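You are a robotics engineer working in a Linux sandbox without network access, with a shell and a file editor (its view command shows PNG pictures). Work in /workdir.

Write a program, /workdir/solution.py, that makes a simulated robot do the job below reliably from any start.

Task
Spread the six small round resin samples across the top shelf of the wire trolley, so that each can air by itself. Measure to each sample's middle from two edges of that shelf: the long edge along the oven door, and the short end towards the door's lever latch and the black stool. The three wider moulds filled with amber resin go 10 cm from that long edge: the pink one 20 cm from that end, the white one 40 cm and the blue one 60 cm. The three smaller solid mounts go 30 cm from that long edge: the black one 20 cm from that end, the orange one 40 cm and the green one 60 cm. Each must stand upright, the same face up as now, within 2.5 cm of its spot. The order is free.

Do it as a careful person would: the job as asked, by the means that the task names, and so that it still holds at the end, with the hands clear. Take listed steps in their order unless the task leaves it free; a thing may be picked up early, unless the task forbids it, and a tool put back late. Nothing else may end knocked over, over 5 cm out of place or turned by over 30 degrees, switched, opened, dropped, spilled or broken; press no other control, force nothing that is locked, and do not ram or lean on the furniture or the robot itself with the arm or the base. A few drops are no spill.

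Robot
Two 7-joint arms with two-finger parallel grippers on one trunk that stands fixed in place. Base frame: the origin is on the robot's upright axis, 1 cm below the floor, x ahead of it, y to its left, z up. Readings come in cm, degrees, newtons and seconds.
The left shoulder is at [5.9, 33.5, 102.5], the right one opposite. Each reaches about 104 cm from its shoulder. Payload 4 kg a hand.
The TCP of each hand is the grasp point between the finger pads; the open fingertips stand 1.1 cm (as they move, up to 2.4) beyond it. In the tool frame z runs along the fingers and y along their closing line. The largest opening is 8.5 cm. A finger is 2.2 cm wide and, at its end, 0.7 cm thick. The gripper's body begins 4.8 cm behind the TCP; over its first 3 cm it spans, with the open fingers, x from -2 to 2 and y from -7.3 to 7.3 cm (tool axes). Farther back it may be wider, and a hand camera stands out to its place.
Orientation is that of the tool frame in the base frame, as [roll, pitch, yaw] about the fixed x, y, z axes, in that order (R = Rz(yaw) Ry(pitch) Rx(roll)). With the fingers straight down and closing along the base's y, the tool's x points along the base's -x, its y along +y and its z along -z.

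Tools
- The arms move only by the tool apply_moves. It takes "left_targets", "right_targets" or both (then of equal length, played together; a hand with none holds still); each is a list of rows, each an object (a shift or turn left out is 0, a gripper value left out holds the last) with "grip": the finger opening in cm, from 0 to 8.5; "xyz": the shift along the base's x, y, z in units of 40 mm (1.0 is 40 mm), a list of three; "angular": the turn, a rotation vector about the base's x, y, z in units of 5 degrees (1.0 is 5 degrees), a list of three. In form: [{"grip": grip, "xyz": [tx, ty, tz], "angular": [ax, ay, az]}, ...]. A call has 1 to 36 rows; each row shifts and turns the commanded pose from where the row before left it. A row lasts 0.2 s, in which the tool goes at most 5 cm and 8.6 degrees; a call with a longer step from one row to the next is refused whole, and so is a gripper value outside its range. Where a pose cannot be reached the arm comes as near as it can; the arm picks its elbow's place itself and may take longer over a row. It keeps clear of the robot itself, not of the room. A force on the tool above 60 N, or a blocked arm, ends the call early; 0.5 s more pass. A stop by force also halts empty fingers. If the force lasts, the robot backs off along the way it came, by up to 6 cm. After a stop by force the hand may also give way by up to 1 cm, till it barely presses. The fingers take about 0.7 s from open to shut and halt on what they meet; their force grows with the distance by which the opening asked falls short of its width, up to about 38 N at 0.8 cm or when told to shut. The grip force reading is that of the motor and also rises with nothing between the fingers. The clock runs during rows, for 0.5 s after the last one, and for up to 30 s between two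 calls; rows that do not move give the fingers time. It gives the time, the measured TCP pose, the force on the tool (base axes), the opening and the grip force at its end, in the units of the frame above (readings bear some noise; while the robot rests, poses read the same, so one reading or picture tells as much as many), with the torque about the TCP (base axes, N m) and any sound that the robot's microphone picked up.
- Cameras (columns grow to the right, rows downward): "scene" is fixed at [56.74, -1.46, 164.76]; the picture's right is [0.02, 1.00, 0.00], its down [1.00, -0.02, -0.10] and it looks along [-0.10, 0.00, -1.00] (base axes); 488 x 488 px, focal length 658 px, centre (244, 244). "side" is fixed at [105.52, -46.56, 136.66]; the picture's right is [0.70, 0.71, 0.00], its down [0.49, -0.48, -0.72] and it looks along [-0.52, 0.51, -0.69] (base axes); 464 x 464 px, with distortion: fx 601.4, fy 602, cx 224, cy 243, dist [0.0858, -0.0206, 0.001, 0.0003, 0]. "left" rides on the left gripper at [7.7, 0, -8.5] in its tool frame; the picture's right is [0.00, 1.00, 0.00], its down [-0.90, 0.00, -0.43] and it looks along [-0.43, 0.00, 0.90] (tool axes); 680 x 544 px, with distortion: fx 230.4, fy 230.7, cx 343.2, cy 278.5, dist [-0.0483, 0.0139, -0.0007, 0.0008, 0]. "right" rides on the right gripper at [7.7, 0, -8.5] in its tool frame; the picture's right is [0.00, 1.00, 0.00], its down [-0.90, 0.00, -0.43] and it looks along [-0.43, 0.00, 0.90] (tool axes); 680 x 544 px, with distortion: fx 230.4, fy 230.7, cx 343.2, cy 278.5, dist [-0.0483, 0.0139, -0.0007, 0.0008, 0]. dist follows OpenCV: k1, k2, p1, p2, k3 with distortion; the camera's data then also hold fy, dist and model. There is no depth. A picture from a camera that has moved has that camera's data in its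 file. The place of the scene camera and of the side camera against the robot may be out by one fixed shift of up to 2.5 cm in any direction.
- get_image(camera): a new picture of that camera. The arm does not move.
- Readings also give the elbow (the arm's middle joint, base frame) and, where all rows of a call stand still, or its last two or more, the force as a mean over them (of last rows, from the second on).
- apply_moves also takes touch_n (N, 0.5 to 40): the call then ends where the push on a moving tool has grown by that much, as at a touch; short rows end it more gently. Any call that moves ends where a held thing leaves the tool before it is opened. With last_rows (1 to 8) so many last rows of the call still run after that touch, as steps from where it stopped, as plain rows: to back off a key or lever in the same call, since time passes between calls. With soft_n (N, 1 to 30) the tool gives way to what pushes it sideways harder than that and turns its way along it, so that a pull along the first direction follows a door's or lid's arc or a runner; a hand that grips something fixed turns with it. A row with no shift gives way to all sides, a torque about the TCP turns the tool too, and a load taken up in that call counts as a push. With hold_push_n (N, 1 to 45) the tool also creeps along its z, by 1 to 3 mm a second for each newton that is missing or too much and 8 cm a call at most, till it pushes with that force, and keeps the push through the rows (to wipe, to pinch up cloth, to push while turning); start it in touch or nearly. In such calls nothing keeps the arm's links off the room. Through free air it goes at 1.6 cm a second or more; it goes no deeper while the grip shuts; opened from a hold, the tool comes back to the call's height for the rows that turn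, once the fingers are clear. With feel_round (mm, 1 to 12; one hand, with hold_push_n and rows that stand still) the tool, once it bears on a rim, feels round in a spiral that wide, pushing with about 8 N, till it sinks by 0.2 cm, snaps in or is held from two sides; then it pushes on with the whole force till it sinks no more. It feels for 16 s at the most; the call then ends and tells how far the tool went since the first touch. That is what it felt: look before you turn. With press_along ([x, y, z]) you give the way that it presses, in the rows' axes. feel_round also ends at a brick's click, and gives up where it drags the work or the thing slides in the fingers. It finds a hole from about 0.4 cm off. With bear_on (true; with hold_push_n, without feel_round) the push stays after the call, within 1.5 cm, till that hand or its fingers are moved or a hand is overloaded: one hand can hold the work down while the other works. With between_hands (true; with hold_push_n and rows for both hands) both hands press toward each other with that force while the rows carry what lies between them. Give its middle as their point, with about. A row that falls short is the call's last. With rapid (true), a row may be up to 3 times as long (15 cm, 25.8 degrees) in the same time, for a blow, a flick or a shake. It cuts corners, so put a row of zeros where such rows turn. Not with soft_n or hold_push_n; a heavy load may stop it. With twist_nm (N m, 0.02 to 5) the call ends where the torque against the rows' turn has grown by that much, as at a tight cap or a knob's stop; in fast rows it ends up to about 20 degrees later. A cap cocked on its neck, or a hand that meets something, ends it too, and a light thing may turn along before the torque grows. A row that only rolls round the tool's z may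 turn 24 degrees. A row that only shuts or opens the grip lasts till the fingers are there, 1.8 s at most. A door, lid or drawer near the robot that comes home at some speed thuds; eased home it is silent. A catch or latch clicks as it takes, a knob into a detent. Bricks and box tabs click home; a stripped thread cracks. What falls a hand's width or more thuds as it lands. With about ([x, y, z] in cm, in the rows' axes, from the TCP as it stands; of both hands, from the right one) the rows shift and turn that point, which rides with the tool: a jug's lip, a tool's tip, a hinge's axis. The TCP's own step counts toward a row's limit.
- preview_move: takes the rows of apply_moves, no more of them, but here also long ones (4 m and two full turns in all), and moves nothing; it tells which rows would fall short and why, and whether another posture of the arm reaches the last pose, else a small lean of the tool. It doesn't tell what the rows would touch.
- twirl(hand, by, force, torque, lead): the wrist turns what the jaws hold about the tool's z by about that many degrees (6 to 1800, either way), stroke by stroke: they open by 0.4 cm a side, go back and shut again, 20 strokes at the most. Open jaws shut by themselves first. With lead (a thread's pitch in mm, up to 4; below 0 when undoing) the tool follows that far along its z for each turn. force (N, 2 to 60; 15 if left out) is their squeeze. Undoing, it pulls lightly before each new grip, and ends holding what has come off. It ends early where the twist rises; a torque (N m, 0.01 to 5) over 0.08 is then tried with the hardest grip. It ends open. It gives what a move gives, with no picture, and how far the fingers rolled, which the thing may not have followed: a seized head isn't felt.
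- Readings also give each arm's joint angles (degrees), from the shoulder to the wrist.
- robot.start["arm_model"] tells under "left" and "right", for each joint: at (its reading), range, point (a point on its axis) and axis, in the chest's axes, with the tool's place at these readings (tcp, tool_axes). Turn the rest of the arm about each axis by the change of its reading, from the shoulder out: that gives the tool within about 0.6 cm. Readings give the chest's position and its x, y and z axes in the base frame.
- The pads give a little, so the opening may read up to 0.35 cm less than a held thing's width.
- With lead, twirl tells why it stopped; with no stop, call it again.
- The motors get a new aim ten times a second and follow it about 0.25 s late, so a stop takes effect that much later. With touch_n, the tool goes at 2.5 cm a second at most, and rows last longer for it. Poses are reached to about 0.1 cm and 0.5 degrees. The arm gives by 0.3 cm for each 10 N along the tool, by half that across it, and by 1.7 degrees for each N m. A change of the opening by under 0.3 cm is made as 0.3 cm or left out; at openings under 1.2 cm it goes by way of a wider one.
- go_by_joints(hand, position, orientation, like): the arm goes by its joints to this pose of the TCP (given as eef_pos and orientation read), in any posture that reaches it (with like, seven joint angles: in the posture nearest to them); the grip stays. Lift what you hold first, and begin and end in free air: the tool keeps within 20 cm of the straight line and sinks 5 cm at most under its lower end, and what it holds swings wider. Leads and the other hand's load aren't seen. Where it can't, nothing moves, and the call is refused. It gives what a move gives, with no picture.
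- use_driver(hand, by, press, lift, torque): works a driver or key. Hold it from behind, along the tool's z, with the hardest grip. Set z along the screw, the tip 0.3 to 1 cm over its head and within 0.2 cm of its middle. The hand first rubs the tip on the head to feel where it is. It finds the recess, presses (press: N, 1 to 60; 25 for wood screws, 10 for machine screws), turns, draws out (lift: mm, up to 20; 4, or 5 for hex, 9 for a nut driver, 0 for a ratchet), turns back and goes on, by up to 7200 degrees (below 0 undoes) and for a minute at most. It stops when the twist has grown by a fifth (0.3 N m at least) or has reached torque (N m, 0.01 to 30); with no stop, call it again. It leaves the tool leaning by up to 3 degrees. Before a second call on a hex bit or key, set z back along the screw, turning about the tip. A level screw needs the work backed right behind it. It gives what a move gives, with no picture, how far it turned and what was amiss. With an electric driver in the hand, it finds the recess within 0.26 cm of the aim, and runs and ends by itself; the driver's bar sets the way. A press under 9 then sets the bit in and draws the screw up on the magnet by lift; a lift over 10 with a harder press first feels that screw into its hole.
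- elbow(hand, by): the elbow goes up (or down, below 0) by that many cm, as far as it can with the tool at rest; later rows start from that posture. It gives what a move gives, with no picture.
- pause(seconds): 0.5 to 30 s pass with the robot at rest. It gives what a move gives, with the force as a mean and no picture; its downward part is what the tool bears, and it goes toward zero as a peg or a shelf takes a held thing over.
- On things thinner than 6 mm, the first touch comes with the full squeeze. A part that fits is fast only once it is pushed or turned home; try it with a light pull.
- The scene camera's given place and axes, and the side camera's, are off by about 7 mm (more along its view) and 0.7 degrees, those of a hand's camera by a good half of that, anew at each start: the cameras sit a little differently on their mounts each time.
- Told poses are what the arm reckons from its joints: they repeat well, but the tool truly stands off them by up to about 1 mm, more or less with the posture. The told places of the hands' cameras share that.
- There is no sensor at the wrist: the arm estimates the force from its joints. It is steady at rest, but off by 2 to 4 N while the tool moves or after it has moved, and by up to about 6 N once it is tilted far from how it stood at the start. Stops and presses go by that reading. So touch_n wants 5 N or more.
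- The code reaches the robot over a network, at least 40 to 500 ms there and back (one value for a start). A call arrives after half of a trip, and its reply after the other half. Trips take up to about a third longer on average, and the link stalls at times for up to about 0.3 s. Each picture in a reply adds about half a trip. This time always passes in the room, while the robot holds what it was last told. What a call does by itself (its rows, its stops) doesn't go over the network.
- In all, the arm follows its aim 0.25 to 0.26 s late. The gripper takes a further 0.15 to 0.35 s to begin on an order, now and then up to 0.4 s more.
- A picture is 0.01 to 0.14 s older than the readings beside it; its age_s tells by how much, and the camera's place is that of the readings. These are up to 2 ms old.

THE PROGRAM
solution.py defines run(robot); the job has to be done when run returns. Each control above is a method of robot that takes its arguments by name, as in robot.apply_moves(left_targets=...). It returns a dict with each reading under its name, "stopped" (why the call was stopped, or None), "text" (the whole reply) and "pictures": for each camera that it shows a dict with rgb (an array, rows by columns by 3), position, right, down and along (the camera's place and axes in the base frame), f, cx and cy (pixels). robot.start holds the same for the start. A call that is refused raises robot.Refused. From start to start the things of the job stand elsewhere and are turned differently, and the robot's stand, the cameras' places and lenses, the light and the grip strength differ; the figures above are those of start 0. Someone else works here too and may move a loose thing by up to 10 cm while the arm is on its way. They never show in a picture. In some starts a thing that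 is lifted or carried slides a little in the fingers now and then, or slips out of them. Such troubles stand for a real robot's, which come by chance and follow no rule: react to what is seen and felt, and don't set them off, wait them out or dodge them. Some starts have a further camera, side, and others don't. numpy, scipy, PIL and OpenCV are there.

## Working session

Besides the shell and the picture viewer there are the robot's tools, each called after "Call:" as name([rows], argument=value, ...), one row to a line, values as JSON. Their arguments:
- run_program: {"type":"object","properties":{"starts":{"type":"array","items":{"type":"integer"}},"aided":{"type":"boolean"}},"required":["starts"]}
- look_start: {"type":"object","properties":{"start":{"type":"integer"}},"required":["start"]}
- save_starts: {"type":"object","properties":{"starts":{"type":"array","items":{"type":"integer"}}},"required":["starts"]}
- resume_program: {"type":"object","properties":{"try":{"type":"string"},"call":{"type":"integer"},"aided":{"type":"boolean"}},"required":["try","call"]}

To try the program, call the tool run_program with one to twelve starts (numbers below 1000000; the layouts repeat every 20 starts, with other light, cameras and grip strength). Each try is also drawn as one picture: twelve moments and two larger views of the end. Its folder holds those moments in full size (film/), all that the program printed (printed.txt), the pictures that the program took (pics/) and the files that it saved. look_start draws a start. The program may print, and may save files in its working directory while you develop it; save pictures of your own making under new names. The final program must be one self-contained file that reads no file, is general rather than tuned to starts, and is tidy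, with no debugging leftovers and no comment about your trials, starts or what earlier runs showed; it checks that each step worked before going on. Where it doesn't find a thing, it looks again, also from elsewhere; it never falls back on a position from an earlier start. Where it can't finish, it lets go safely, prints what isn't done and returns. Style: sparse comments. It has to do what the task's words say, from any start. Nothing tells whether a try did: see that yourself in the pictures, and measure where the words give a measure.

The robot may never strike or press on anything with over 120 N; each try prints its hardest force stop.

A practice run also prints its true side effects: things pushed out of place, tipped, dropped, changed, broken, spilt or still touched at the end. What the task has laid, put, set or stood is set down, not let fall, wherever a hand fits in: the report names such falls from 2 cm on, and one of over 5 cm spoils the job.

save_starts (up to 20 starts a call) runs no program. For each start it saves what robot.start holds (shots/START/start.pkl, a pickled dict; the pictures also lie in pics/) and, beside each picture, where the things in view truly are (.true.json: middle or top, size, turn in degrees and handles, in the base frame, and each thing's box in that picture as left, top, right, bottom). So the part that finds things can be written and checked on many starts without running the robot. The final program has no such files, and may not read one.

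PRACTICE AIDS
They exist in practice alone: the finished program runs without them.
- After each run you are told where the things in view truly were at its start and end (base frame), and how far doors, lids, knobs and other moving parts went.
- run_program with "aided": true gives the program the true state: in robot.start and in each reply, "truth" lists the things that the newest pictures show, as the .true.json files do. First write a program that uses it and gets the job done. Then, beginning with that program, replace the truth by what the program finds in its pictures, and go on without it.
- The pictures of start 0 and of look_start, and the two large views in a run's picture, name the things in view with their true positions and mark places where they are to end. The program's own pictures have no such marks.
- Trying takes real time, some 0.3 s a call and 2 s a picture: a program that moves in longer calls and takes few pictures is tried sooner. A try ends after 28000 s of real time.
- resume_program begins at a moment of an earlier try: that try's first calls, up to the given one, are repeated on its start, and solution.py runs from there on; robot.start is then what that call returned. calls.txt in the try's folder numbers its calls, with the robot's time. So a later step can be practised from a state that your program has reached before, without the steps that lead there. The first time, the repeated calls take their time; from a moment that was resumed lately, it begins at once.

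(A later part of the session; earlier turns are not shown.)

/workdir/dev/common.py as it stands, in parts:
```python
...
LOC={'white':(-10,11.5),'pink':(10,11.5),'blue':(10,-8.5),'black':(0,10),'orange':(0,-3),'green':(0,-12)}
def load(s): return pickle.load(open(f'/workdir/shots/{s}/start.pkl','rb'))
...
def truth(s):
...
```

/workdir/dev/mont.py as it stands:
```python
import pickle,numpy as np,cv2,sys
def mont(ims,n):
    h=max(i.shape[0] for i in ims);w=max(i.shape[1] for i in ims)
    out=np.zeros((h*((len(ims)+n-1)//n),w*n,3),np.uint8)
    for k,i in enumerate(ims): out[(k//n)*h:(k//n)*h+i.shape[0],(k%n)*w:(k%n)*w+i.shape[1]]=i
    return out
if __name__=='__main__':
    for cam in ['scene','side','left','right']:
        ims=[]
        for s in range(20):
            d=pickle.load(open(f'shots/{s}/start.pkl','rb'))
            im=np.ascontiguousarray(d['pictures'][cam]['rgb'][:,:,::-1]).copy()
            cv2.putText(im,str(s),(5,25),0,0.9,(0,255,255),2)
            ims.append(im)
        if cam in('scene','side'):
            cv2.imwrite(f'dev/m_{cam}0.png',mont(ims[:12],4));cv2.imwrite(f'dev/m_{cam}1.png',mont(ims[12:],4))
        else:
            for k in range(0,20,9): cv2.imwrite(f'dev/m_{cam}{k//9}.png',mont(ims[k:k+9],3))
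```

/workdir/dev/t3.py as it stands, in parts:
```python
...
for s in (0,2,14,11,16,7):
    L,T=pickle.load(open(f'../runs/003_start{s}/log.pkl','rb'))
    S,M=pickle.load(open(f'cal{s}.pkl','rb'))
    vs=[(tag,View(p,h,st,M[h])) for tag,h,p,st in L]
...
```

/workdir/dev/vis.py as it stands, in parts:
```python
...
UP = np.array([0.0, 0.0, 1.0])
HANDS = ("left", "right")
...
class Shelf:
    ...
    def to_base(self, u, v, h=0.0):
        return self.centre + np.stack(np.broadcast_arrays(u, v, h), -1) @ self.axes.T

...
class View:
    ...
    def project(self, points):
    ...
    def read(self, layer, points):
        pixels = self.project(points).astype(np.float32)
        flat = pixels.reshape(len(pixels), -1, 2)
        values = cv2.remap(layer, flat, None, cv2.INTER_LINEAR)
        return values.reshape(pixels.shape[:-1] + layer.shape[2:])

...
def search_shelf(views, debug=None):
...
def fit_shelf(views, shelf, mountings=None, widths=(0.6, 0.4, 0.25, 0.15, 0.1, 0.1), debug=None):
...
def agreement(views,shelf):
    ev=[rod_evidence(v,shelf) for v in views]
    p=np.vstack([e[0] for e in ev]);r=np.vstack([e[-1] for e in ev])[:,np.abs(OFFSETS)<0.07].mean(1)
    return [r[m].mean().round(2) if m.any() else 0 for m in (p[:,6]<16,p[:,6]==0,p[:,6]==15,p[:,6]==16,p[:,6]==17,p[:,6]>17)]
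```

Call:
save_starts(starts=[40,41,42,43,44,45,46,47,48,49,50,51,52,53,54,55,56,57,58,59])

```text
shots/40: start.pkl, pics/000_scene.true.json, pics/000_right.true.json, pics/000_left.true.json, pics/000_side.true.json
shots/41: start.pkl, pics/000_scene.true.json, pics/000_right.true.json, pics/000_left.true.json, pics/000_side.true.json
shots/42: start.pkl, pics/000_scene.true.json, pics/000_right.true.json, pics/000_left.true.json, pics/000_side.true.json
shots/43: start.pkl, pics/000_scene.true.json, pics/000_right.true.json, pics/000_left.true.json, pics/000_side.true.json
shots/44: start.pkl, pics/000_scene.true.json, pics/000_right.true.json, pics/000_left.true.json, pics/000_side.true.json
shots/45: start.pkl, pics/000_scene.true.json, pics/000_right.true.json, pics/000_left.true.json, pics/000_side.true.json
shots/46: start.pkl, pics/000_scene.true.json, pics/000_right.true.json, pics/000_left.true.json, pics/000_side.true.json
shots/47: start.pkl, pics/000_scene.true.json, pics/000_right.true.json, pics/000_left.true.json, pics/000_side.true.json
shots/48: start.pkl, pics/000_scene.true.json, pics/000_right.true.json, pics/000_left.true.json, pics/000_side.true.json
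shots/49: start.pkl, pics/000_scene.true.json, pics/000_right.true.json, pics/000_left.true.json, pics/000_side.true.json
shots/50: start.pkl, pics/000_scene.true.json, pics/000_right.true.json, pics/000_left.true.json, pics/000_side.true.json
shots/51: start.pkl, pics/000_scene.true.json, pics/000_right.true.json, pics/000_left.true.json, pics/000_side.true.json
shots/52: start.pkl, pics/000_scene.true.json, pics/000_right.true.json, pics/000_left.true.json, pics/000_side.true.json
shots/53: start.pkl, pics/000_scene.true.json, pics/000_right.true.json, pics/000_left.true.json, pics/000_side.true.json
shots/54: start.pkl, pics/000_scene.true.json, pics/000_right.true.json, pics/000_left.true.json, pics/000_side.true.json
shots/55: start.pkl, pics/000_scene.true.json, pics/000_right.true.json, pics/000_left.true.json, pics/000_side.true.json
shots/56: start.pkl, pics/000_scene.true.json, pics/000_right.true.json, pics/000_left.true.json, pics/000_side.true.json
shots/57: start.pkl, pics/000_scene.true.json, pics/000_right.true.json, pics/000_left.true.json, pics/000_side.true.json
shots/58: start.pkl, pics/000_scene.true.json, pics/000_right.true.json, pics/000_left.true.json, pics/000_side.true.json
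shots/59: start.pkl, pics/000_scene.true.json, pics/000_right.true.json, pics/000_left.true.json, pics/000_side.true.json
```

```bash
cd /workdir/dev; cat > t4.py <<'E'
from common import *
from vis import *
import sys
np.set_printoptions(suppress=True,linewidth=200)
out={}
for s in range(int(sys.argv[1]),int(sys.argv[2])):
    d=load(s);sh,pos=truth(s)
    M={h:np.zeros(6) for h in HANDS}
    vs=[View(d['pictures'][h],h,d,M[h]) for h in HANDS]
    S0=search_shelf(vs)
    S=fit_shelf(vs,S0,M)
    print(s,(S0.centre-sh[:3]).round(2),(S.centre-sh[:3]).round(2),round(S.yaw-np.degrees(sh[3]),2),np.array(agreement(vs,S)),sh.round(1))
    pickle.dump((S,M),open(f'st{s}.pkl','wb'))
E
(OMP_NUM_THREADS=1 python3 t4.py 0 30 > a.txt & OMP_NUM_THREADS=1 python3 t4.py 30 60 > b.txt; wait); tail -10 a.txt; cat b.txt
```

```text
20 [-0.35 -0.14  0.  ] [-0.18 -0.34  0.31] 0.24 [2.49 2.51 1.82 3.34 1.72 2.93] [59.2 -7.9 59.   0. ]
21 [0.09 0.   0.1 ] [0.   0.05 0.5 ] -0.38 [1.87 1.52 2.34 1.8  2.   2.62] [58.6 17.4 58.9 -0.2]
22 [-0.32 -0.46 -0.3 ] [-0.37 -0.5   0.17] -0.43 [2.14 3.17 0.77 1.51 2.73 2.68] [73.5  2.7 58.8 -0. ]
23 [-0.07 -0.15 -0.8 ] [ 0.06 -0.13 -0.31] -0.27 [2.46 2.35 2.29 3.2  1.95 2.86] [61.  -1.8 59.3 -0.1]
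24 [-0.24 -0.24 -0.2 ] [-0.21 -0.22  0.28] -0.15 [2.47 2.7  2.3  1.95 2.09 2.93] [58.1 16.5 59.2 -0.1]
25 [ 0.03 -0.24 -0.8 ] [-0.13 -0.25 -0.47] -0.12 [2.53 2.3  2.25 3.52 2.28 2.79] [62.4  5.  58.8 -0. ]
26 [-0.15  0.07  0.2 ] [-0.17 -0.01  0.38] 0.05 [2.02 2.27 1.39 3.21 1.58 2.9 ] [56.9  6.1 57.8  0. ]
27 [ 0.15 -0.04 -0.1 ] [-0.06  0.02  0.5 ] 0.1 [2.58 2.52 1.21 1.55 2.92 2.84] [63.7 -5.9 57.6  0. ]
28 [-1.45  0.09 -0.6 ] [-1.49  0.17 -0.42] -0.76 [2.07 1.67 1.55 1.32 1.07 2.74] [56.8 12.3 59.1 -0.1]
29 [-0.24 -0.03 -0.6 ] [-0.12 -0.03 -0.3 ] -0.18 [2.41 2.13 2.32 2.25 2.42 2.61] [63.7  6.2 57.6 -0.1]
30 [-0.05  0.07  0.  ] [-0.04  0.12  0.57] 0.15 [2.43 2.08 2.25 3.2  1.84 2.85] [59.5 -4.2 58.  -0.1]
31 [ 0.24 -0.14 -0.8 ] [ 0.3  -0.13 -0.5 ] -0.25 [2.56 2.38 1.44 1.98 2.43 2.87] [56.5 24.3 57.8  0. ]
32 [ 0.24 -0.34 -0.8 ] [ 0.18 -0.27 -0.11] 0.06 [2.23 0.   2.18 0.   2.8  2.44] [46.4  9.2 58.3  0. ]
33 [-0.1  -0.31  0.1 ] [-0.22 -0.26  0.52] -0.04 [2.48 2.48 2.25 3.46 2.25 3.  ] [60.5  6.5 59.4 -0. ]
34 [ 0.   0.2 -0.3] [-0.07 -0.01  0.2 ] 0.11 [2.56 0.   2.4  0.   3.39 3.69] [44.2  4.3 57.8  0. ]
35 [ 0.14 -0.35 -0.1 ] [ 0.03 -0.38  0.39] -0.17 [2.45 2.6  1.13 1.49 2.59 2.87] [59.6 22.  58.1  0. ]
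36 [-0.79  0.12 -0.2 ] [-0.87  0.35  0.37] -0.08 [2.49 1.98 2.08 2.2  2.32 2.51] [63.  -3.4 59.2 -0.2]
37 [-0.14  0.2  -0.4 ] [ 0.04  0.15 -0.23] 0.27 [1.98 1.73 1.82 2.03 1.61 2.33] [60.4 14.4 58.4 -0. ]
38 [-0.07 -0.1   0.  ] [-0.06 -0.17  0.38] 0.11 [2.41 2.02 2.24 2.68 1.44 3.19] [64.1  0.4 59.  -0.1]
39 [ 0.01 -0.06 -0.7 ] [ 0.13 -0.16 -0.12] -0.11 [2.32 2.42 1.74 3.08 1.65 2.89] [56.9 -1.1 58.2  0.1]
40 [-0.05 -0.01 -0.3 ] [ 0.02 -0.08  0.26] 0.1 [2.56 1.94 1.47 3.05 2.31 3.1 ] [59.2 -7.9 57.8  0. ]
41 [ 0.04 -0.01  0.1 ] [-0.08  0.07  0.63] 0.13 [2.32 2.42 2.99 2.4  2.07 2.89] [58.6 17.4 57.9 -0.2]
42 [-1.94  0.25 -0.6 ] [-2.13  0.08 -0.05] -0.09 [2.2  0.71 1.43 1.   0.48 2.72] [73.5  2.7 57.6 -0. ]
43 [-0.52  0.06  0.8 ] [-0.31 -0.03  0.66] 0.13 [2.29 2.08 1.44 2.61 2.24 2.8 ] [61.  -1.9 57.7 -0.1]
44 [-0.33 -0.26 -0.1 ] [-0.34 -0.16  0.42] 0.02 [1.95 1.85 0.66 1.37 2.66 2.39] [58.1 16.5 58.6 -0.1]
45 [-0.27 -0.52 -0.1 ] [-0.23 -0.35  0.12] 0.14 [2.49 2.74 1.02 1.43 2.75 2.93] [62.4  5.  58.6 -0. ]
46 [ 0.    0.53 -0.7 ] [ 0.06  0.35 -0.34] -0.18 [2.2  2.77 1.4  3.31 2.2  3.13] [56.9  6.1 57.7  0. ]
47 [-0.25 -0.09 -0.6 ] [-0.28 -0.25 -0.19] -0.25 [2.37 2.35 1.83 2.48 2.11 3.05] [63.7 -5.9 57.6  0. ]
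48 [-0.18  0.24  0.  ] [-0.01  0.16  0.5 ] 0.04 [2.22 2.34 2.05 2.7  2.   2.64] [56.8 12.3 57.5 -0.1]
49 [-0.28 -0.46 -0.1 ] [-0.2  -0.46  0.17] 0.13 [2.35 2.4  0.84 1.21 2.51 2.66] [63.7  6.2 57.6 -0.1]
50 [-0.24  0.09 -0.4 ] [-0.12  0.03  0.2 ] -0.02 [2.53 2.22 2.07 2.76 1.88 3.06] [59.5 -4.2 58.4 -0.1]
51 [ 0.06  0.4  -0.5 ] [0.01 0.11 0.05] -0.04 [2.19 1.79 1.43 1.71 2.6  2.37] [56.5 24.3 57.5  0. ]
52 [ 0.06 -0.11 -0.6 ] [-0.07 -0.2   0.06] 0.39 [2.58 0.   1.88 0.   2.78 3.07] [46.4  9.2 57.6  0. ]
53 [ 0.35 -0.16 -0.8 ] [ 0.25 -0.22 -0.51] 0.01 [2.07 2.12 1.83 2.14 2.01 2.48] [60.5  6.5 58.3 -0. ]
54 [ 0.03 -0.25 -0.7 ] [-0.06 -0.22 -0.16] 0.05 [2.61 2.54 1.73 0.   2.03 2.66] [44.1  4.4 59.2  0. ]
55 [-0.24  0.17 -0.1 ] [-0.2   0.04  0.11] -0.04 [2.03 2.05 1.79 2.9  1.97 2.55] [59.6 22.1 59.1  0. ]
56 [-0.37 -0.09 -0.1 ] [-0.45 -0.12  0.43] -0.07 [2.42 1.69 1.9  1.68 2.12 2.73] [63.  -3.4 58.6 -0.2]
57 [ 0.16  0.05 -0.1 ] [0.22 0.14 0.07] 0.24 [2.08 1.36 2.15 2.94 1.73 2.65] [60.4 14.4 58.6 -0. ]
58 [ 0.02 -0.17 -0.6 ] [-0.11 -0.15 -0.14] -0.49 [2.53 2.88 1.42 2.64 2.64 2.94] [64.1  0.4 57.6 -0.1]
59 [-0.26 -0.24 -0.  ] [-0.31 -0.27  0.44] 0.11 [2.54 1.82 1.67 2.67 1.9  2.88] [56.9 -1.1 58.   0.1]
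```

```bash
cd /workdir/dev; cat > t5.py <<'E'
from common import *
from vis import *
from mont import mont
import collections
np.set_printoptions(suppress=True,linewidth=200)
def balanced(v):
    x,y=np.meshgrid(np.arange(30,85,1.),np.arange(-60,70,1.))
    P=np.stack([x,y,np.ones_like(x)],-1)
    rgb=v.rgb.astype(np.float32)
    c=v.read(rgb,P)[v.read(v.free,P)>.99]
    l=c.sum(1);lo,hi=np.percentile(l,[50,85])
    return rgb/c[(l>=lo)&(l<=hi)].mean(0)
st=collections.defaultdict(list);ims=[]
for s in range(60):
    if s in(28,42):continue
    d=load(s);S,M=pickle.load(open(f'st{s}.pkl','rb'))
    for h in HANDS:
        v=View(d['pictures'][h],h,d,M[h]);b=balanced(v)
        hsv=cv2.cvtColor(b,cv2.COLOR_RGB2HSV)
        row=[]
        for n,(u,w) in list(LOC.items())+[('drive',(0,-31))]:
            H={'white':2.6,'pink':2.6,'blue':2.6,'drive':.9}.get(n,1.8)
            a,c=np.meshgrid(np.arange(-3.2,3.2,.1),np.arange(-3.2,3.2,.1),indexing='ij')
            P=S.to_base(u+a,w+c,H)
            row.append(np.clip(v.read(b,P)*150,0,255).astype(np.uint8)[:,:,::-1])
            if v.read(v.free,P).min()<.99: continue
            q=v.read(b,P);r=np.hypot(a,c)
            if n in('pink','blue','white'):
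                st[n].append(np.median(q[(r>1.75)&(r<1.95)],0))
                z=q[r<1.5];k=z[:,1]-z[:,2];st['amber'].append(np.median(z[k>np.percentile(k,60)],0))
            elif n=='drive':
                z=q[r<2.5];k=z[:,0]-z[:,1];st[n].append(np.median(z[k>np.percentile(k,85)],0))
            else: st[n].append(np.median(q[(r>1.1)&(r<1.4)],0))
        ims.append(np.hstack(row))
cv2.imwrite('t.png',mont(ims[:96],4))
for n,c in st.items():
    h=cv2.cvtColor(np.array(c,np.float32)[None],cv2.COLOR_RGB2HSV)[0]
    if n in('drive','pink'): h[:,0]=(h[:,0]+180)%360-180
    print(n,*[np.percentile(h[:,i],[0,5,50,95,100]).round(2) for i in range(3)])
E
python3 t5.py
```

```text
white [ 15.51  36.2   49.65 143.25 340.01] [0.01 0.01 0.04 0.07 0.12] [0.69 1.21 1.61 1.87 1.98]
amber [41.12 44.38 48.23 52.12 70.13] [0.07 0.44 0.5  0.57 0.61] [0.86 1.06 1.27 1.47 1.59]
pink [-16.86 -13.33  -5.75   1.56   3.65] [0.23 0.24 0.28 0.31 0.32] [1.14 1.24 1.41 1.66 1.71]
blue [ 66.86 215.69 219.79 223.91 226.97] [0.09 0.33 0.43 0.51 0.54] [0.68 0.71 0.82 0.98 1.08]
black [  7.06  23.11  61.32 249.31 351.88] [0.01 0.02 0.05 0.1  0.14] [0.25 0.28 0.41 0.61 0.77]
orange [13.49 16.07 20.86 25.85 27.9 ] [0.17 0.53 0.73 0.8  0.81] [1.02 1.22 1.47 1.77 1.94]
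green [124.44 127.96 134.59 143.64 170.56] [0.01 0.14 0.39 0.46 0.5 ] [0.41 0.47 0.57 0.96 1.81]
drive [-4.91 -3.67  3.68  7.98  9.25] [0.31 0.41 0.54 0.71 0.74] [0.59 0.69 0.88 1.08 1.14]
```

View /workdir/dev/t.png

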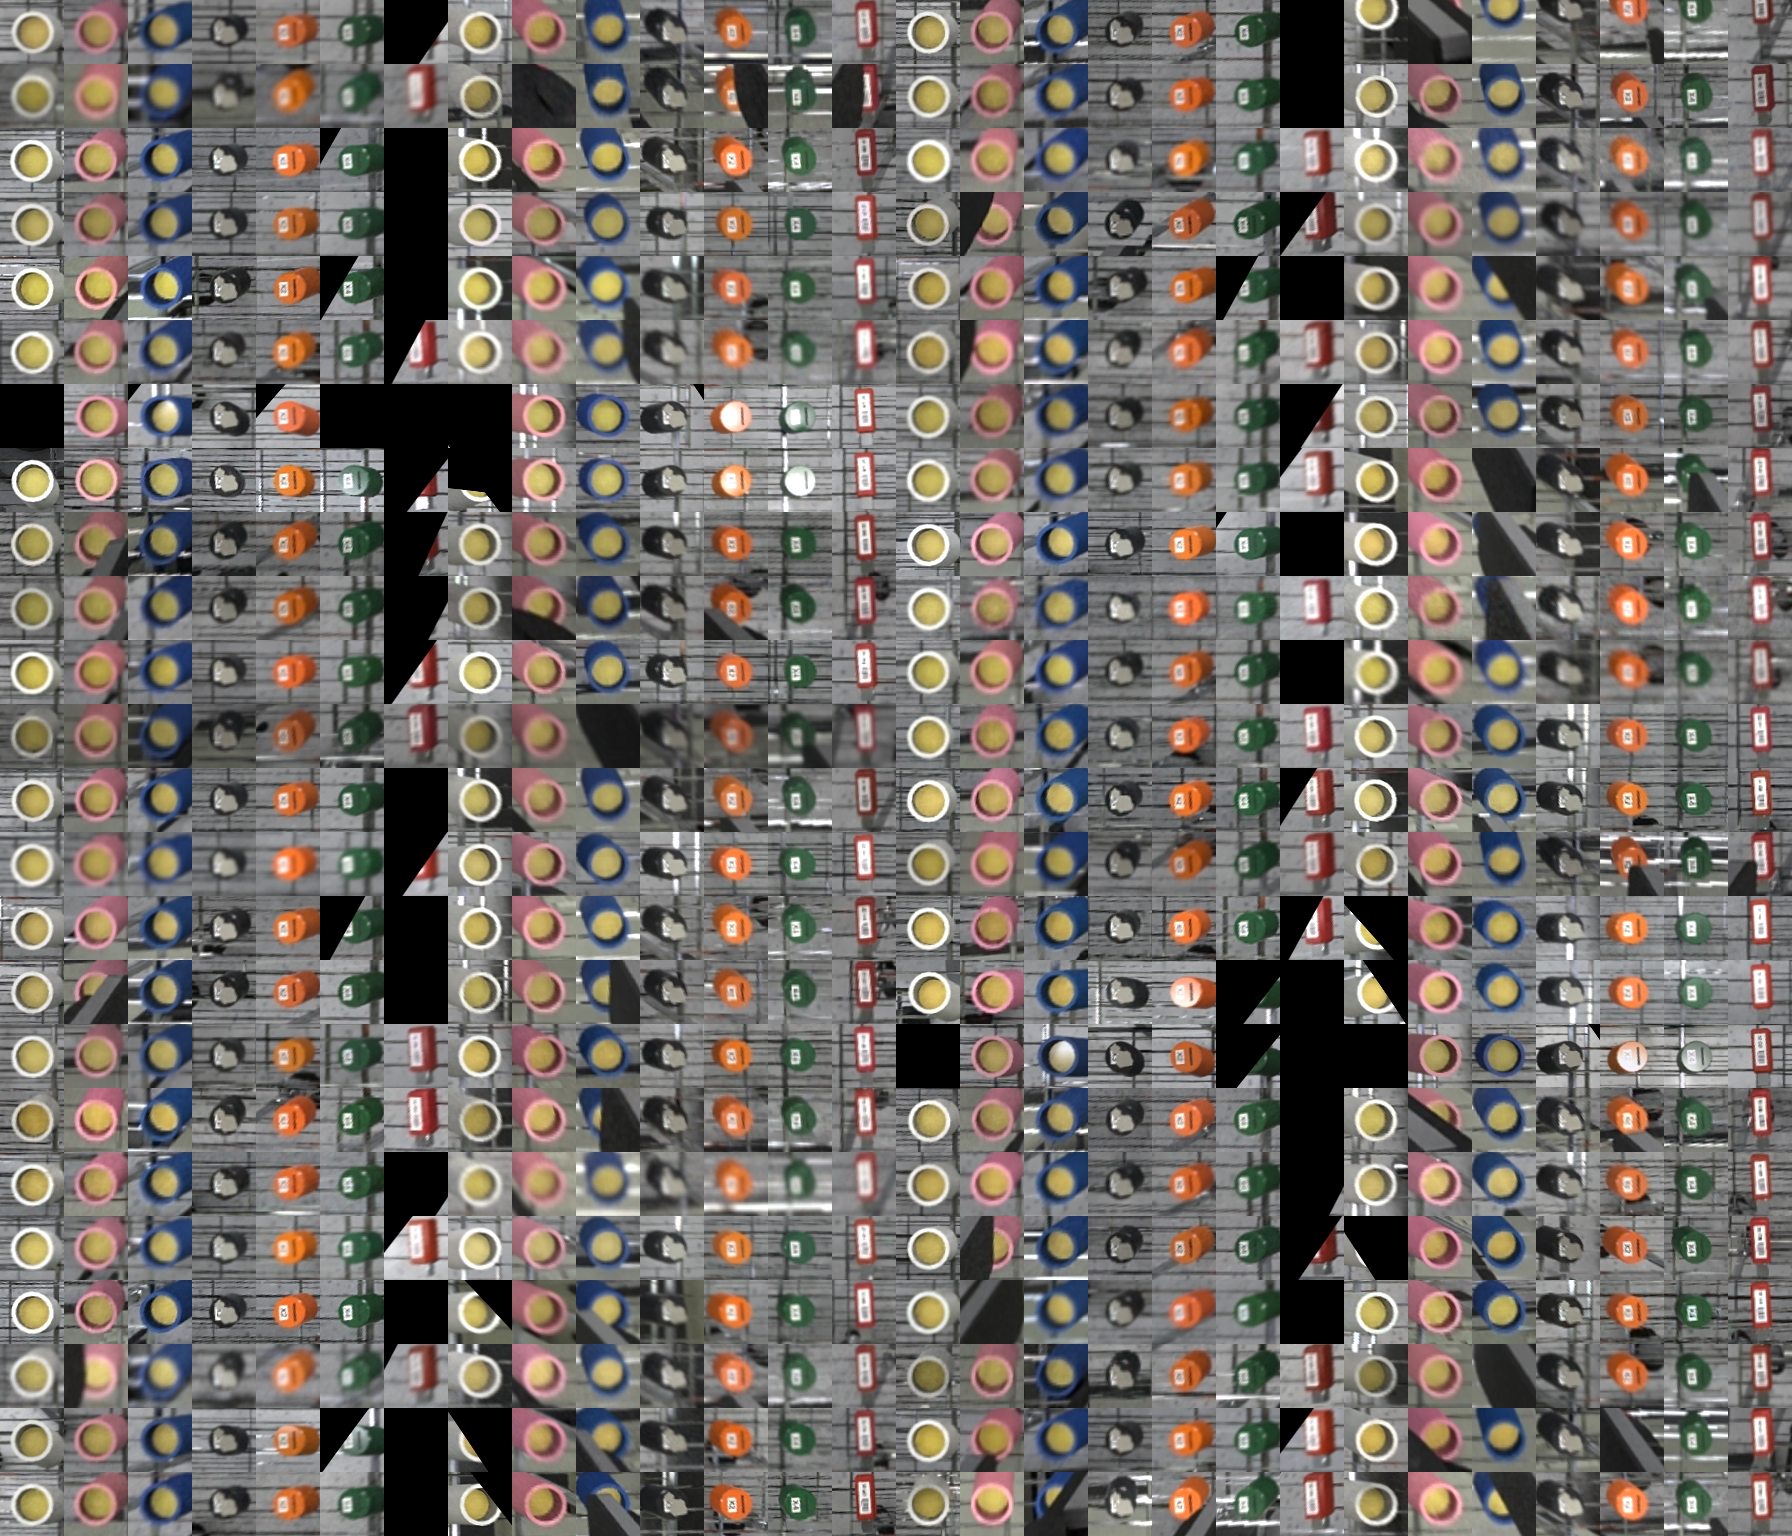

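```bash
cd /workdir/dev; cat > t6.py <<'E'
from common import *
from vis import *
from mont import mont
from scipy.optimize import minimize
np.set_printoptions(suppress=True,linewidth=200)
def balanced(v):
    x,y=np.meshgrid(np.arange(30,85,1.),np.arange(-60,70,1.))
    P=np.stack([x,y,np.ones_like(x)],-1)
    rgb=v.rgb.astype(np.float32)
    c=v.read(rgb,P)[v.read(v.free,P)>.99]
    l=c.sum(1);lo,hi=np.percentile(l,[50,85])
    return rgb/c[(l>=lo)&(l<=hi)].mean(0)
ims=[];data=[]
for s in (0,2,14,11,16):
    L,T=pickle.load(open(f'../runs/003_start{s}/log.pkl','rb'))
    S,M=pickle.load(open(f'cal{s}.pkl','rb'))
    for tag,h,p,st in L:
        v=View(p,h,st,M[h]);v.b=balanced(v);v.hsv=cv2.cvtColor(cv2.GaussianBlur(v.b,(0,0),.8),cv2.COLOR_RGB2HSV)
        for n in LOC:
            c=S.to_base(*LOC[n])
            if np.linalg.norm(c-v.place)<28 and v.read(v.free,c+np.array([[[0,0,1.],[1.5,0,1],[-1.5,0,1],[0,1.5,1],[0,-1.5,1]]])).min()>.99: data.append((n,v,c))
        if tag[:-3] in LOC:
            c=S.to_base(*LOC[tag[:-3]],1);x,y=v.project(c).astype(int)
            ims.append(cv2.resize(np.clip(v.b[y-55:y+55,x-55:x+55,::-1]*150,0,255).astype(np.uint8),None,fx=1.5,fy=1.5))
cv2.imwrite('t.png',mont(ims,12))
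ang=np.linspace(0,2*np.pi,48,endpoint=False);N=np.stack([np.cos(ang),np.sin(ang),0*ang],1)
def edge(v,c,r0,z0,r1,z1,f):
    near=N@(v.place-c)>r0
    r=np.where(near,r0,r1);z=np.where(near,z0,z1)
    P=c+z[:,None]*UP+(r+np.array([-.06,.06])[:,None])[...,None]*N
    q=v.read(v.b,P);return np.tanh(3*f(q)).mean()
for names,x0,f in ((['pink','blue'],[2.05,0,2.05,2.6],lambda q:np.linalg.norm(q[0]-q[1],axis=1)),(['green','orange','black'],[1.55,0,1.55,1.8],lambda q:np.linalg.norm(q[0]-q[1],axis=1)),(['pink','blue','white'],[1.6,2.6,1.6,1.9],lambda q:(q[0]-q[1])@[0,1,-1])):
    r=minimize(lambda x:-np.mean([edge(v,c,*x,f) for n,v,c in data if n in names]),x0,method='Powell',options=dict(xtol=.01,ftol=1e-3),bounds=[(a-.35,a+.35) for a in x0]);print(names,r.x.round(2),r.fun)
for n in LOC:
    r,H=(2.05,2.6) if n in('pink','blue','white') else (1.55,1.8)
    q=np.vstack([v.read(v.hsv,(c+N*r+UP*H/2)[None])[0][N@(v.place-c)>r+3] for m,v,c in data if m==n])
    if n in('pink','orange'): q[:,0]=(q[:,0]+180)%360-180
    print(n,'side',*[np.percentile(q[:,i],[1,10,50,90,99]).round(2) for i in range(3)])
    q=np.vstack([v.read(v.hsv,(c+N*(r-.22)+UP*H)[None])[0] for m,v,c in data if m==n])
    if n in('pink','orange'): q[:,0]=(q[:,0]+180)%360-180
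    print(n,'top',*[np.percentile(q[:,i],[1,10,50,90,99]).round(2) for i in range(3)])
E
python3 t6.py
```

```text
['pink', 'blue'] [ 2.09 -0.    2.07  2.6 ] -0.67661566
['green', 'orange', 'black'] [1.57 0.07 1.57 1.7 ] -0.75652057
['pink', 'blue', 'white'] [1.65 2.56 1.58 2.02] -0.4025763283930294
white side [ 28.43  40.41  55.94  93.88 198.71] [0.01 0.02 0.03 0.06 0.08] [0.65 0.74 0.9  1.03 1.16]
white top [  0.    38.75  52.67 185.72 236.92] [0.   0.01 0.03 0.06 0.08] [0.   0.82 1.5  1.84 1.92]
pink side [-69.2  -18.78 -11.05  -5.39   0.81] [0.22 0.29 0.36 0.41 0.42] [0.69 0.78 0.96 1.2  1.38]
pink top [-137.26  -57.32  -10.56    9.35  150.97] [0.   0.23 0.33 0.37 0.41] [0.   0.69 1.24 1.64 1.98]
blue side [186.71 216.77 220.62 222.77 223.78] [0.22 0.56 0.67 0.74 0.8 ] [0.34 0.47 0.62 0.76 0.96]
blue top [  0.   210.59 219.87 222.77 240.75] [0.   0.2  0.58 0.69 0.75] [0.   0.32 0.81 1.01 1.11]
black side [ 47.93 122.78 222.23 253.85 319.06] [0.01 0.02 0.05 0.1  0.14] [0.16 0.19 0.32 0.49 0.62]
black top [  0.    45.39 138.46 253.28 321.13] [0.   0.02 0.05 0.1  0.12] [0.   0.2  0.34 0.86 1.91]
orange side [13.62 16.29 19.94 24.61 27.2 ] [0.36 0.51 0.69 0.8  0.9 ] [0.58 0.73 0.92 1.11 1.39]
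orange top [-125.04   17.19   22.53   28.1    51.6 ] [0.02 0.45 0.76 0.84 0.9 ] [0.68 0.97 1.41 1.76 1.97]
green side [122.46 132.64 139.17 147.24 154.98] [0.09 0.15 0.27 0.4  0.48] [0.27 0.32 0.43 0.6  0.73]
green top [119.83 130.78 137.72 143.3  155.08] [0.19 0.28 0.44 0.53 0.62] [0.28 0.37 0.5  0.69 0.8 ]
```

View /workdir/dev/t.png

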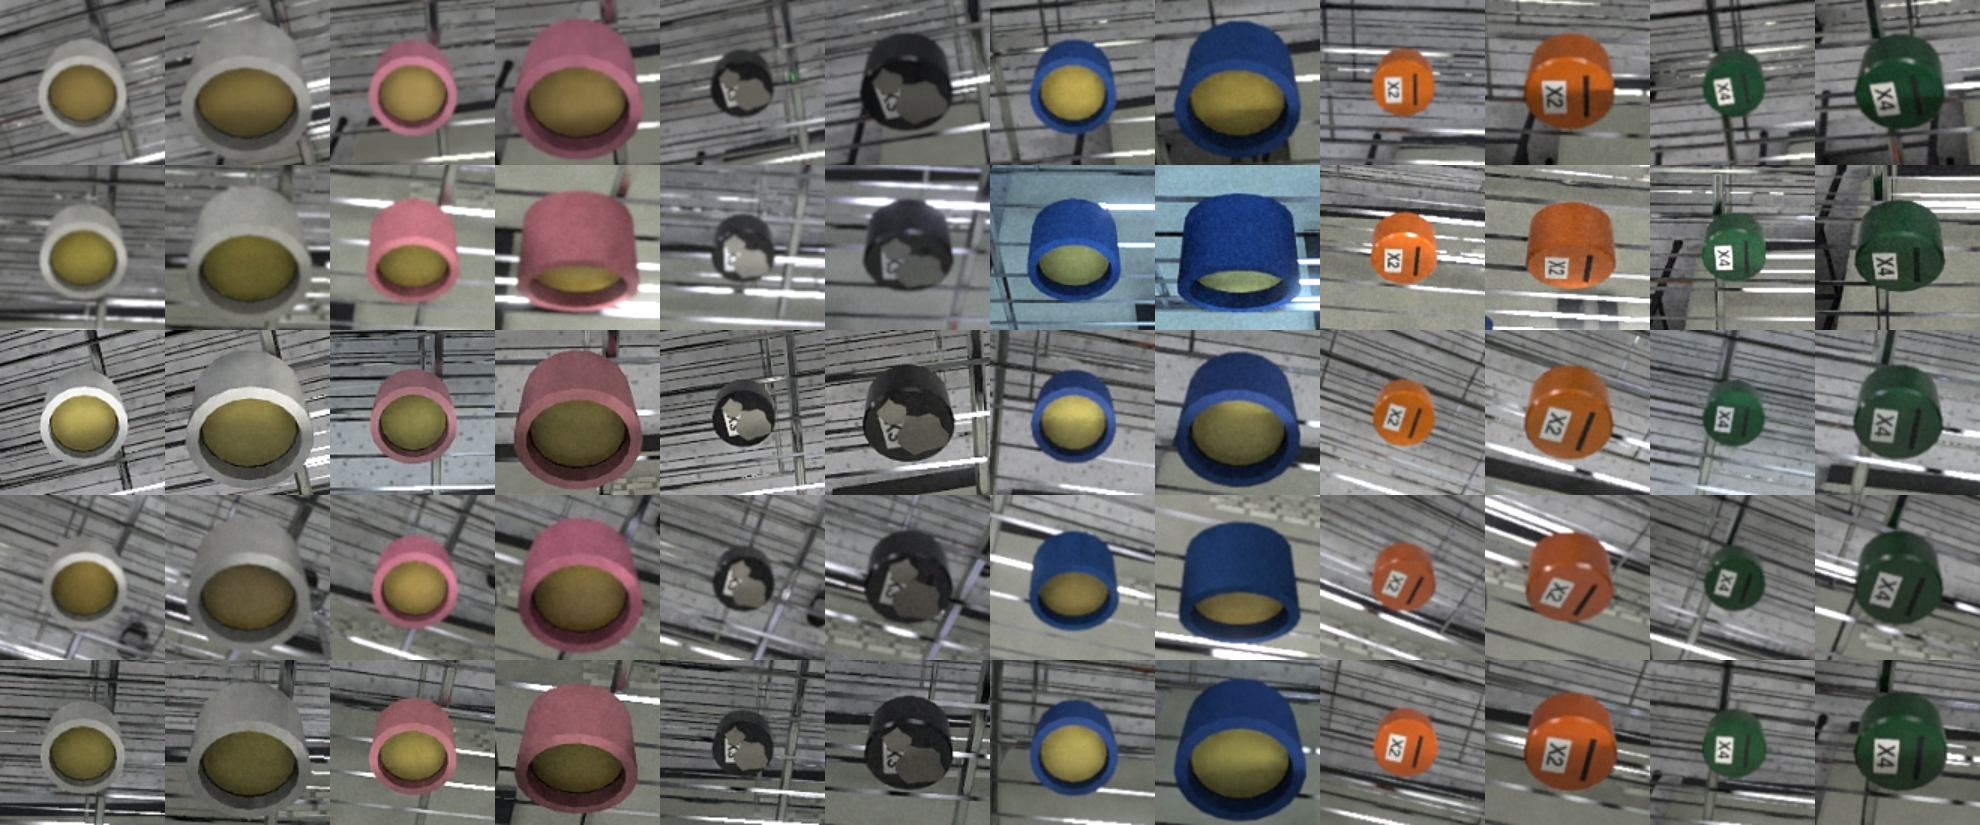

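```bash
cd /workdir/dev; cat >> vis.py <<'E'

MOULDS = ("pink", "white", "blue")
def size(name):
    return (2.08, 2.6) if name in MOULDS else (1.57, 1.75)

def ramp(value, none, full):
    return np.clip((value - none) / (full - none), 0, 1)

COLOURS = {"amber": (49, 11, 0.32), "orange": (20, 10, 0.36), "pink": (348, 16, 0.18),
           "blue": (220, 25, 0.3), "green": (138, 28, 0.15), "red": (0, 7, 0.45)}

def floor_colour(v):
    x,y=np.meshgrid(np.arange(25,75,1.),np.arange(-60,70,1.))
    P=np.stack([x,y,np.ones_like(x)],-1)
    c=v.read(v.rgb,P)[v.read(v.free,P)>.99].astype(np.float32)
    l=c.sum(1);lo,hi=np.percentile(l,[50,85])
    return c[(l>=lo)&(l<=hi)].mean(0)

def colour_layers(rgb, white):
    smooth = cv2.GaussianBlur(rgb.astype(np.float32) / white, (0, 0), 0.7)
    hue, saturation, value = cv2.split(cv2.cvtColor(smooth, cv2.COLOR_RGB2HSV))
    layers = {name: ramp(np.abs((hue - middle + 180) % 360 - 180), spread + 7, spread)
              * ramp(saturation, 0.7 * least, 1.3 * least)
              for name, (middle, spread, least) in COLOURS.items()}
    layers["black"] = np.log(0.95 / np.clip(value, 0.1, 0.95)) / 0.55 * (1 - layers["green"]) * (1 - layers["blue"])
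    layers["white"] = ramp(saturation, 0.25, 0.15) * ramp(value, 0.35, 0.55)
    return layers

def circle(count):
    angles = np.arange(count) * 2 * np.pi / count
    return np.stack([np.cos(angles), np.sin(angles), np.zeros(count)], 1)

def likeness(view, name, feet, margin, count=24):
    radius, height = size(name)
    ring = circle(count)
    feet = feet[:, None]
    facing = (((view.place - feet) * ring).sum(2) > radius)[..., None]

    def outline(layer, near, far):
        edge = feet + np.where(facing, near[0] * ring + near[1] * UP, far[0] * ring + far[1] * UP)
        both = np.dstack([view.layers[layer], view.free])
        inside, outside = view.read(both, edge - margin * ring), view.read(both, edge + margin * ring)
        seen = outside[..., 1] * inside[..., 1]
        step = np.clip(inside[..., 0] - outside[..., 0], 0, 1)
        return (step * seen).sum(1) / np.maximum(seen.sum(1), 0.6 * count), seen.mean(1)

    rim = view.read(view.layers[name], feet + (radius - 0.2) * ring + height * UP)
    if name in MOULDS:
        face, seen = outline("amber", (1.65, height), (1.58, 2.0))
        body = outline(name, (radius, 0), (radius, height))[0] if name != "white" else face * ramp(rim.mean(1), 0.3, 0.8)
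        face = ramp(face, 0, 0.5)
    else:
        body, seen = outline(name, (radius, 0.05), (radius, height))
        top = view.read(view.layers[name], feet + np.vstack([0.4 * circle(6), 0.8 * circle(12)]) + height * UP)
        face = ramp(np.median(rim, axis=1) - np.sort(top, axis=1)[:, :3].mean(1), 0.1, 0.5)
    return body, face, seen

def locate(views, shelf, name, around=(0, 0), span=(19.5, 38)):
    best = np.array(around, float)
    for step, margin, count in ((0.4, 0.35, 12), (0.06, 0.2, 32)):
        grid = best + np.stack(np.meshgrid(*[np.arange(-s, s + 1e-6, step) for s in span]), -1).reshape(-1, 2)
        feet = shelf.to_base(*grid.T)
        body, face, seen = np.moveaxis([likeness(view, name, feet, margin, count) for view in views], 1, 0)
        weight = ramp(seen, 0.4, 0.7)
        score = (np.sqrt(body * (0.4 + 0.6 * face)) * weight).sum(0) ** 2 / np.maximum(weight.sum(0), min(len(views), 1.3)) ** 2
        k = score.argmax()
        if step>.3: second=score[np.linalg.norm(grid-grid[k],axis=1)>2.5].max(initial=0)
        best, span = grid[k], (0.6, 0.6)
    return best, score[k], second, body[:,k], face[:,k]
E
cat > t7.py <<'E'
from common import *
from vis import *
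import time,collections
np.set_printoptions(suppress=True,linewidth=200)
R=collections.defaultdict(list)
for s in (0,2,14,11,16,7):
    L,T=pickle.load(open(f'../runs/003_start{s}/log.pkl','rb'))
    S,M=pickle.load(open(f'cal{s}.pkl','rb'))
    vs=[(tag,View(p,h,st,M[h])) for tag,h,p,st in L]
    W={v.hand:floor_colour(v) for t,v in vs if t=='survey'}
    for t,v in vs: v.layers=colour_layers(v.rgb,W[v.hand])
    print(s,'gripper grey',[int(v.rgb[500:530,320:360].mean()) for t,v in vs if v.hand=='left'],[int(floor_colour(v).mean()) for t,v in vs if v.hand=='left' and t in('start','park','survey','turn','turnback')])
    for n in LOC:
        for key,sel,kw in (('survey',[v for t,v in vs if t=='survey'],{}),('hover',[v for t,v in vs if t==n+'7.5'],dict(around=LOC[n],span=(11,11))),('down',[v for t,v in vs if t==n+'1.5'],dict(around=LOC[n],span=(4,4)))):
            t0=time.time();b,sc,sec,body,face=locate(sel,S,n,**kw)
            R[n,key].append('%5.2f %5.2f s%.2f/%.2f f%.1f'%(*(b-LOC[n]),sc,sec,face.min()))
for k,v in R.items(): print('%-7s%-7s'%k,' | '.join(v))
E
python3 t7.py
```

```text
0 gripper grey [14, 24, 17, 24, 29, 17, 19, 18, 21, 18, 19, 17, 24] [150, 153, 143, 153, 138, 152]
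2 gripper grey [13, 19, 19, 16, 25, 16, 18, 18, 14, 11, 16, 17, 19] [121, 108, 113, 108, 112, 110]
14 gripper grey [14, 22, 16, 23, 31, 17, 22, 22, 19, 14, 16, 17, 19] [127, 132, 126, 125, 129, 120]
11 gripper grey [15, 19, 22, 21, 20, 16, 20, 16, 19, 16, 14, 14, 19] [117, 115, 117, 114, 108, 119]
16 gripper grey [22, 25, 23, 20, 28, 20, 22, 18, 23, 18, 19, 19, 23] [180, 177, 163, 155, 169, 168]
7 gripper grey [21, 30, 22, 25, 34, 21, 23, 21, 24, 21, 21, 23, 28] [162, 179, 162, 151, 143, 172]
white  survey   0.04 -0.02 s0.85/0.17 f1.0 |  0.04  0.04 s0.88/0.05 f1.0 |  0.04  0.04 s0.68/0.15 f1.0 |  0.04  0.04 s0.83/0.07 f1.0 |  0.04  0.04 s0.87/0.05 f1.0 |  0.04 -0.08 s0.31/0.22 f0.1
white  hover    0.02 -0.08 s1.00/0.00 f1.0 |  0.08 -0.02 s1.00/0.00 f1.0 | -0.02 -0.08 s1.00/0.00 f1.0 |  0.08  0.02 s1.00/0.00 f1.0 |  0.02 -0.02 s1.00/0.00 f1.0 |  0.02 -0.02 s1.00/0.00 f1.0
white  down     0.00 -0.12 s1.00/0.00 f1.0 |  0.06 -0.06 s1.00/0.00 f1.0 | -0.06 -0.06 s1.00/0.01 f1.0 |  0.06  0.00 s0.95/0.00 f1.0 |  0.00  0.00 s1.00/0.00 f1.0 |  1.72  0.80 s1.00/0.00 f1.0
pink   survey   0.10  0.04 s0.61/0.14 f0.8 |  0.04 -0.02 s0.67/0.14 f1.0 | -0.02 -0.02 s0.74/0.15 f1.0 |  0.04 -0.02 s0.43/0.08 f0.2 | -0.02 -0.02 s0.77/0.11 f1.0 |  0.10 -0.02 s0.79/0.13 f1.0
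pink   hover    0.08 -0.02 s0.97/0.10 f1.0 |  0.04 -0.02 s1.00/0.13 f1.0 | -0.04 -0.14 s0.97/0.12 f1.0 |  0.02  0.02 s1.00/0.11 f1.0 |  0.08 -0.02 s0.99/0.09 f1.0 |  0.32 -0.14 s0.98/0.11 f1.0
pink   down     0.06  0.00 s0.97/0.13 f1.0 |  0.00  0.00 s0.90/0.14 f1.0 |  0.12 -0.06 s1.00/0.10 f1.0 |  0.00 -0.06 s1.00/0.11 f1.0 | -0.06 -0.06 s1.00/0.13 f1.0 |  0.22 -0.12 s1.00/0.15 f1.0
blue   survey  -0.02 -0.02 s0.80/0.09 f1.0 |  0.04 -0.02 s0.84/0.08 f1.0 |  0.04 -0.02 s0.76/0.06 f0.9 |  0.04  0.04 s0.85/0.06 f1.0 | -0.02 -0.08 s0.76/0.08 f1.0 |  0.04 -0.08 s0.74/0.09 f1.0
blue   hover    0.08  0.02 s1.00/0.09 f1.0 | -0.08 -0.04 s1.00/0.10 f1.0 | -0.04 -0.02 s1.00/0.11 f1.0 | -0.02 -0.02 s1.00/0.12 f1.0 | -0.04 -0.04 s1.00/0.12 f1.0 |  0.08 -0.14 s1.00/0.10 f1.0
blue   down     0.06  0.00 s1.00/0.13 f1.0 |  0.00 -0.06 s0.95/0.16 f1.0 | -0.06 -0.06 s1.00/0.13 f1.0 | -0.06  0.00 s0.98/0.15 f1.0 | -0.12  0.00 s1.00/0.10 f1.0 |  0.06 -0.18 s0.99/0.12 f1.0
black  survey   0.04 -0.06 s0.84/0.42 f1.0 |  0.10 -0.06 s0.68/0.59 f1.0 |  0.04 -0.00 s0.85/0.45 f1.0 |  0.04 -0.00 s0.88/0.42 f1.0 |  0.04 -0.00 s0.86/0.47 f1.0 |  0.10 -0.06 s0.88/0.50 f1.0
black  hover    0.08 -0.08 s0.96/0.52 f1.0 |  0.08  0.02 s0.90/0.49 f1.0 |  0.02 -0.10 s0.85/0.59 f1.0 |  0.02  0.02 s0.95/0.59 f1.0 |  0.08  0.08 s0.85/0.75 f1.0 |  0.32 -0.08 s0.97/0.60 f1.0
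black  down    -0.00  0.06 s1.00/0.49 f1.0 | -0.00  0.00 s0.97/0.50 f1.0 |  0.18 -0.06 s0.98/0.61 f1.0 | -0.00 -0.06 s0.94/0.46 f1.0 | -0.12  0.12 s0.92/0.64 f1.0 |  0.28 -0.06 s0.95/0.55 f1.0
orange survey   0.10 -0.02 s0.85/0.15 f1.0 | -0.02  0.04 s0.70/0.11 f1.0 |  0.04  0.02 s0.76/0.08 f1.0 |  0.04  0.04 s0.93/0.22 f1.0 |  0.04 -0.02 s0.80/0.14 f1.0 |  0.10 -0.02 s0.92/0.09 f1.0
orange hover    0.02  0.02 s1.00/0.08 f1.0 |  0.08  0.04 s1.00/0.09 f1.0 |  0.02  0.02 s1.00/0.07 f1.0 |  0.02 -0.02 s1.00/0.10 f1.0 |  0.02  0.08 s1.00/0.07 f1.0 |  0.02 -0.08 s1.00/0.07 f1.0
orange down    -0.12 -0.00 s1.00/0.08 f1.0 |  0.12  0.06 s1.00/0.18 f1.0 | -0.06 -0.06 s1.00/0.08 f1.0 | -0.00 -0.00 s1.00/0.10 f1.0 | -0.06 -0.00 s1.00/0.09 f1.0 |  0.06 -0.12 s1.00/0.10 f1.0
green  survey   0.10 -0.06 s0.64/0.04 f1.0 |  0.04 -0.00 s0.81/0.05 f1.0 |  0.04 -0.00 s0.83/0.05 f1.0 | -0.02 -0.00 s0.84/0.05 f1.0 |  0.04 -0.00 s0.92/0.05 f1.0 |  0.04 -0.00 s0.89/0.06 f1.0
green  hover    0.08  0.10 s0.98/0.08 f1.0 |  0.04  0.04 s0.95/0.07 f1.0 |  0.02  0.04 s0.95/0.09 f1.0 | -0.02 -0.02 s0.79/0.10 f1.0 |  0.08  0.02 s0.99/0.07 f1.0 |  0.08 -0.08 s0.99/0.09 f1.0
green  down    -0.00  0.12 s0.98/0.08 f1.0 | -0.00  0.12 s1.00/0.10 f1.0 | -0.00  0.00 s0.96/0.09 f1.0 | -0.00  0.00 s0.94/0.10 f1.0 | -0.00  0.06 s0.99/0.07 f1.0 | -0.06  0.00 s0.99/0.08 f1.0
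```

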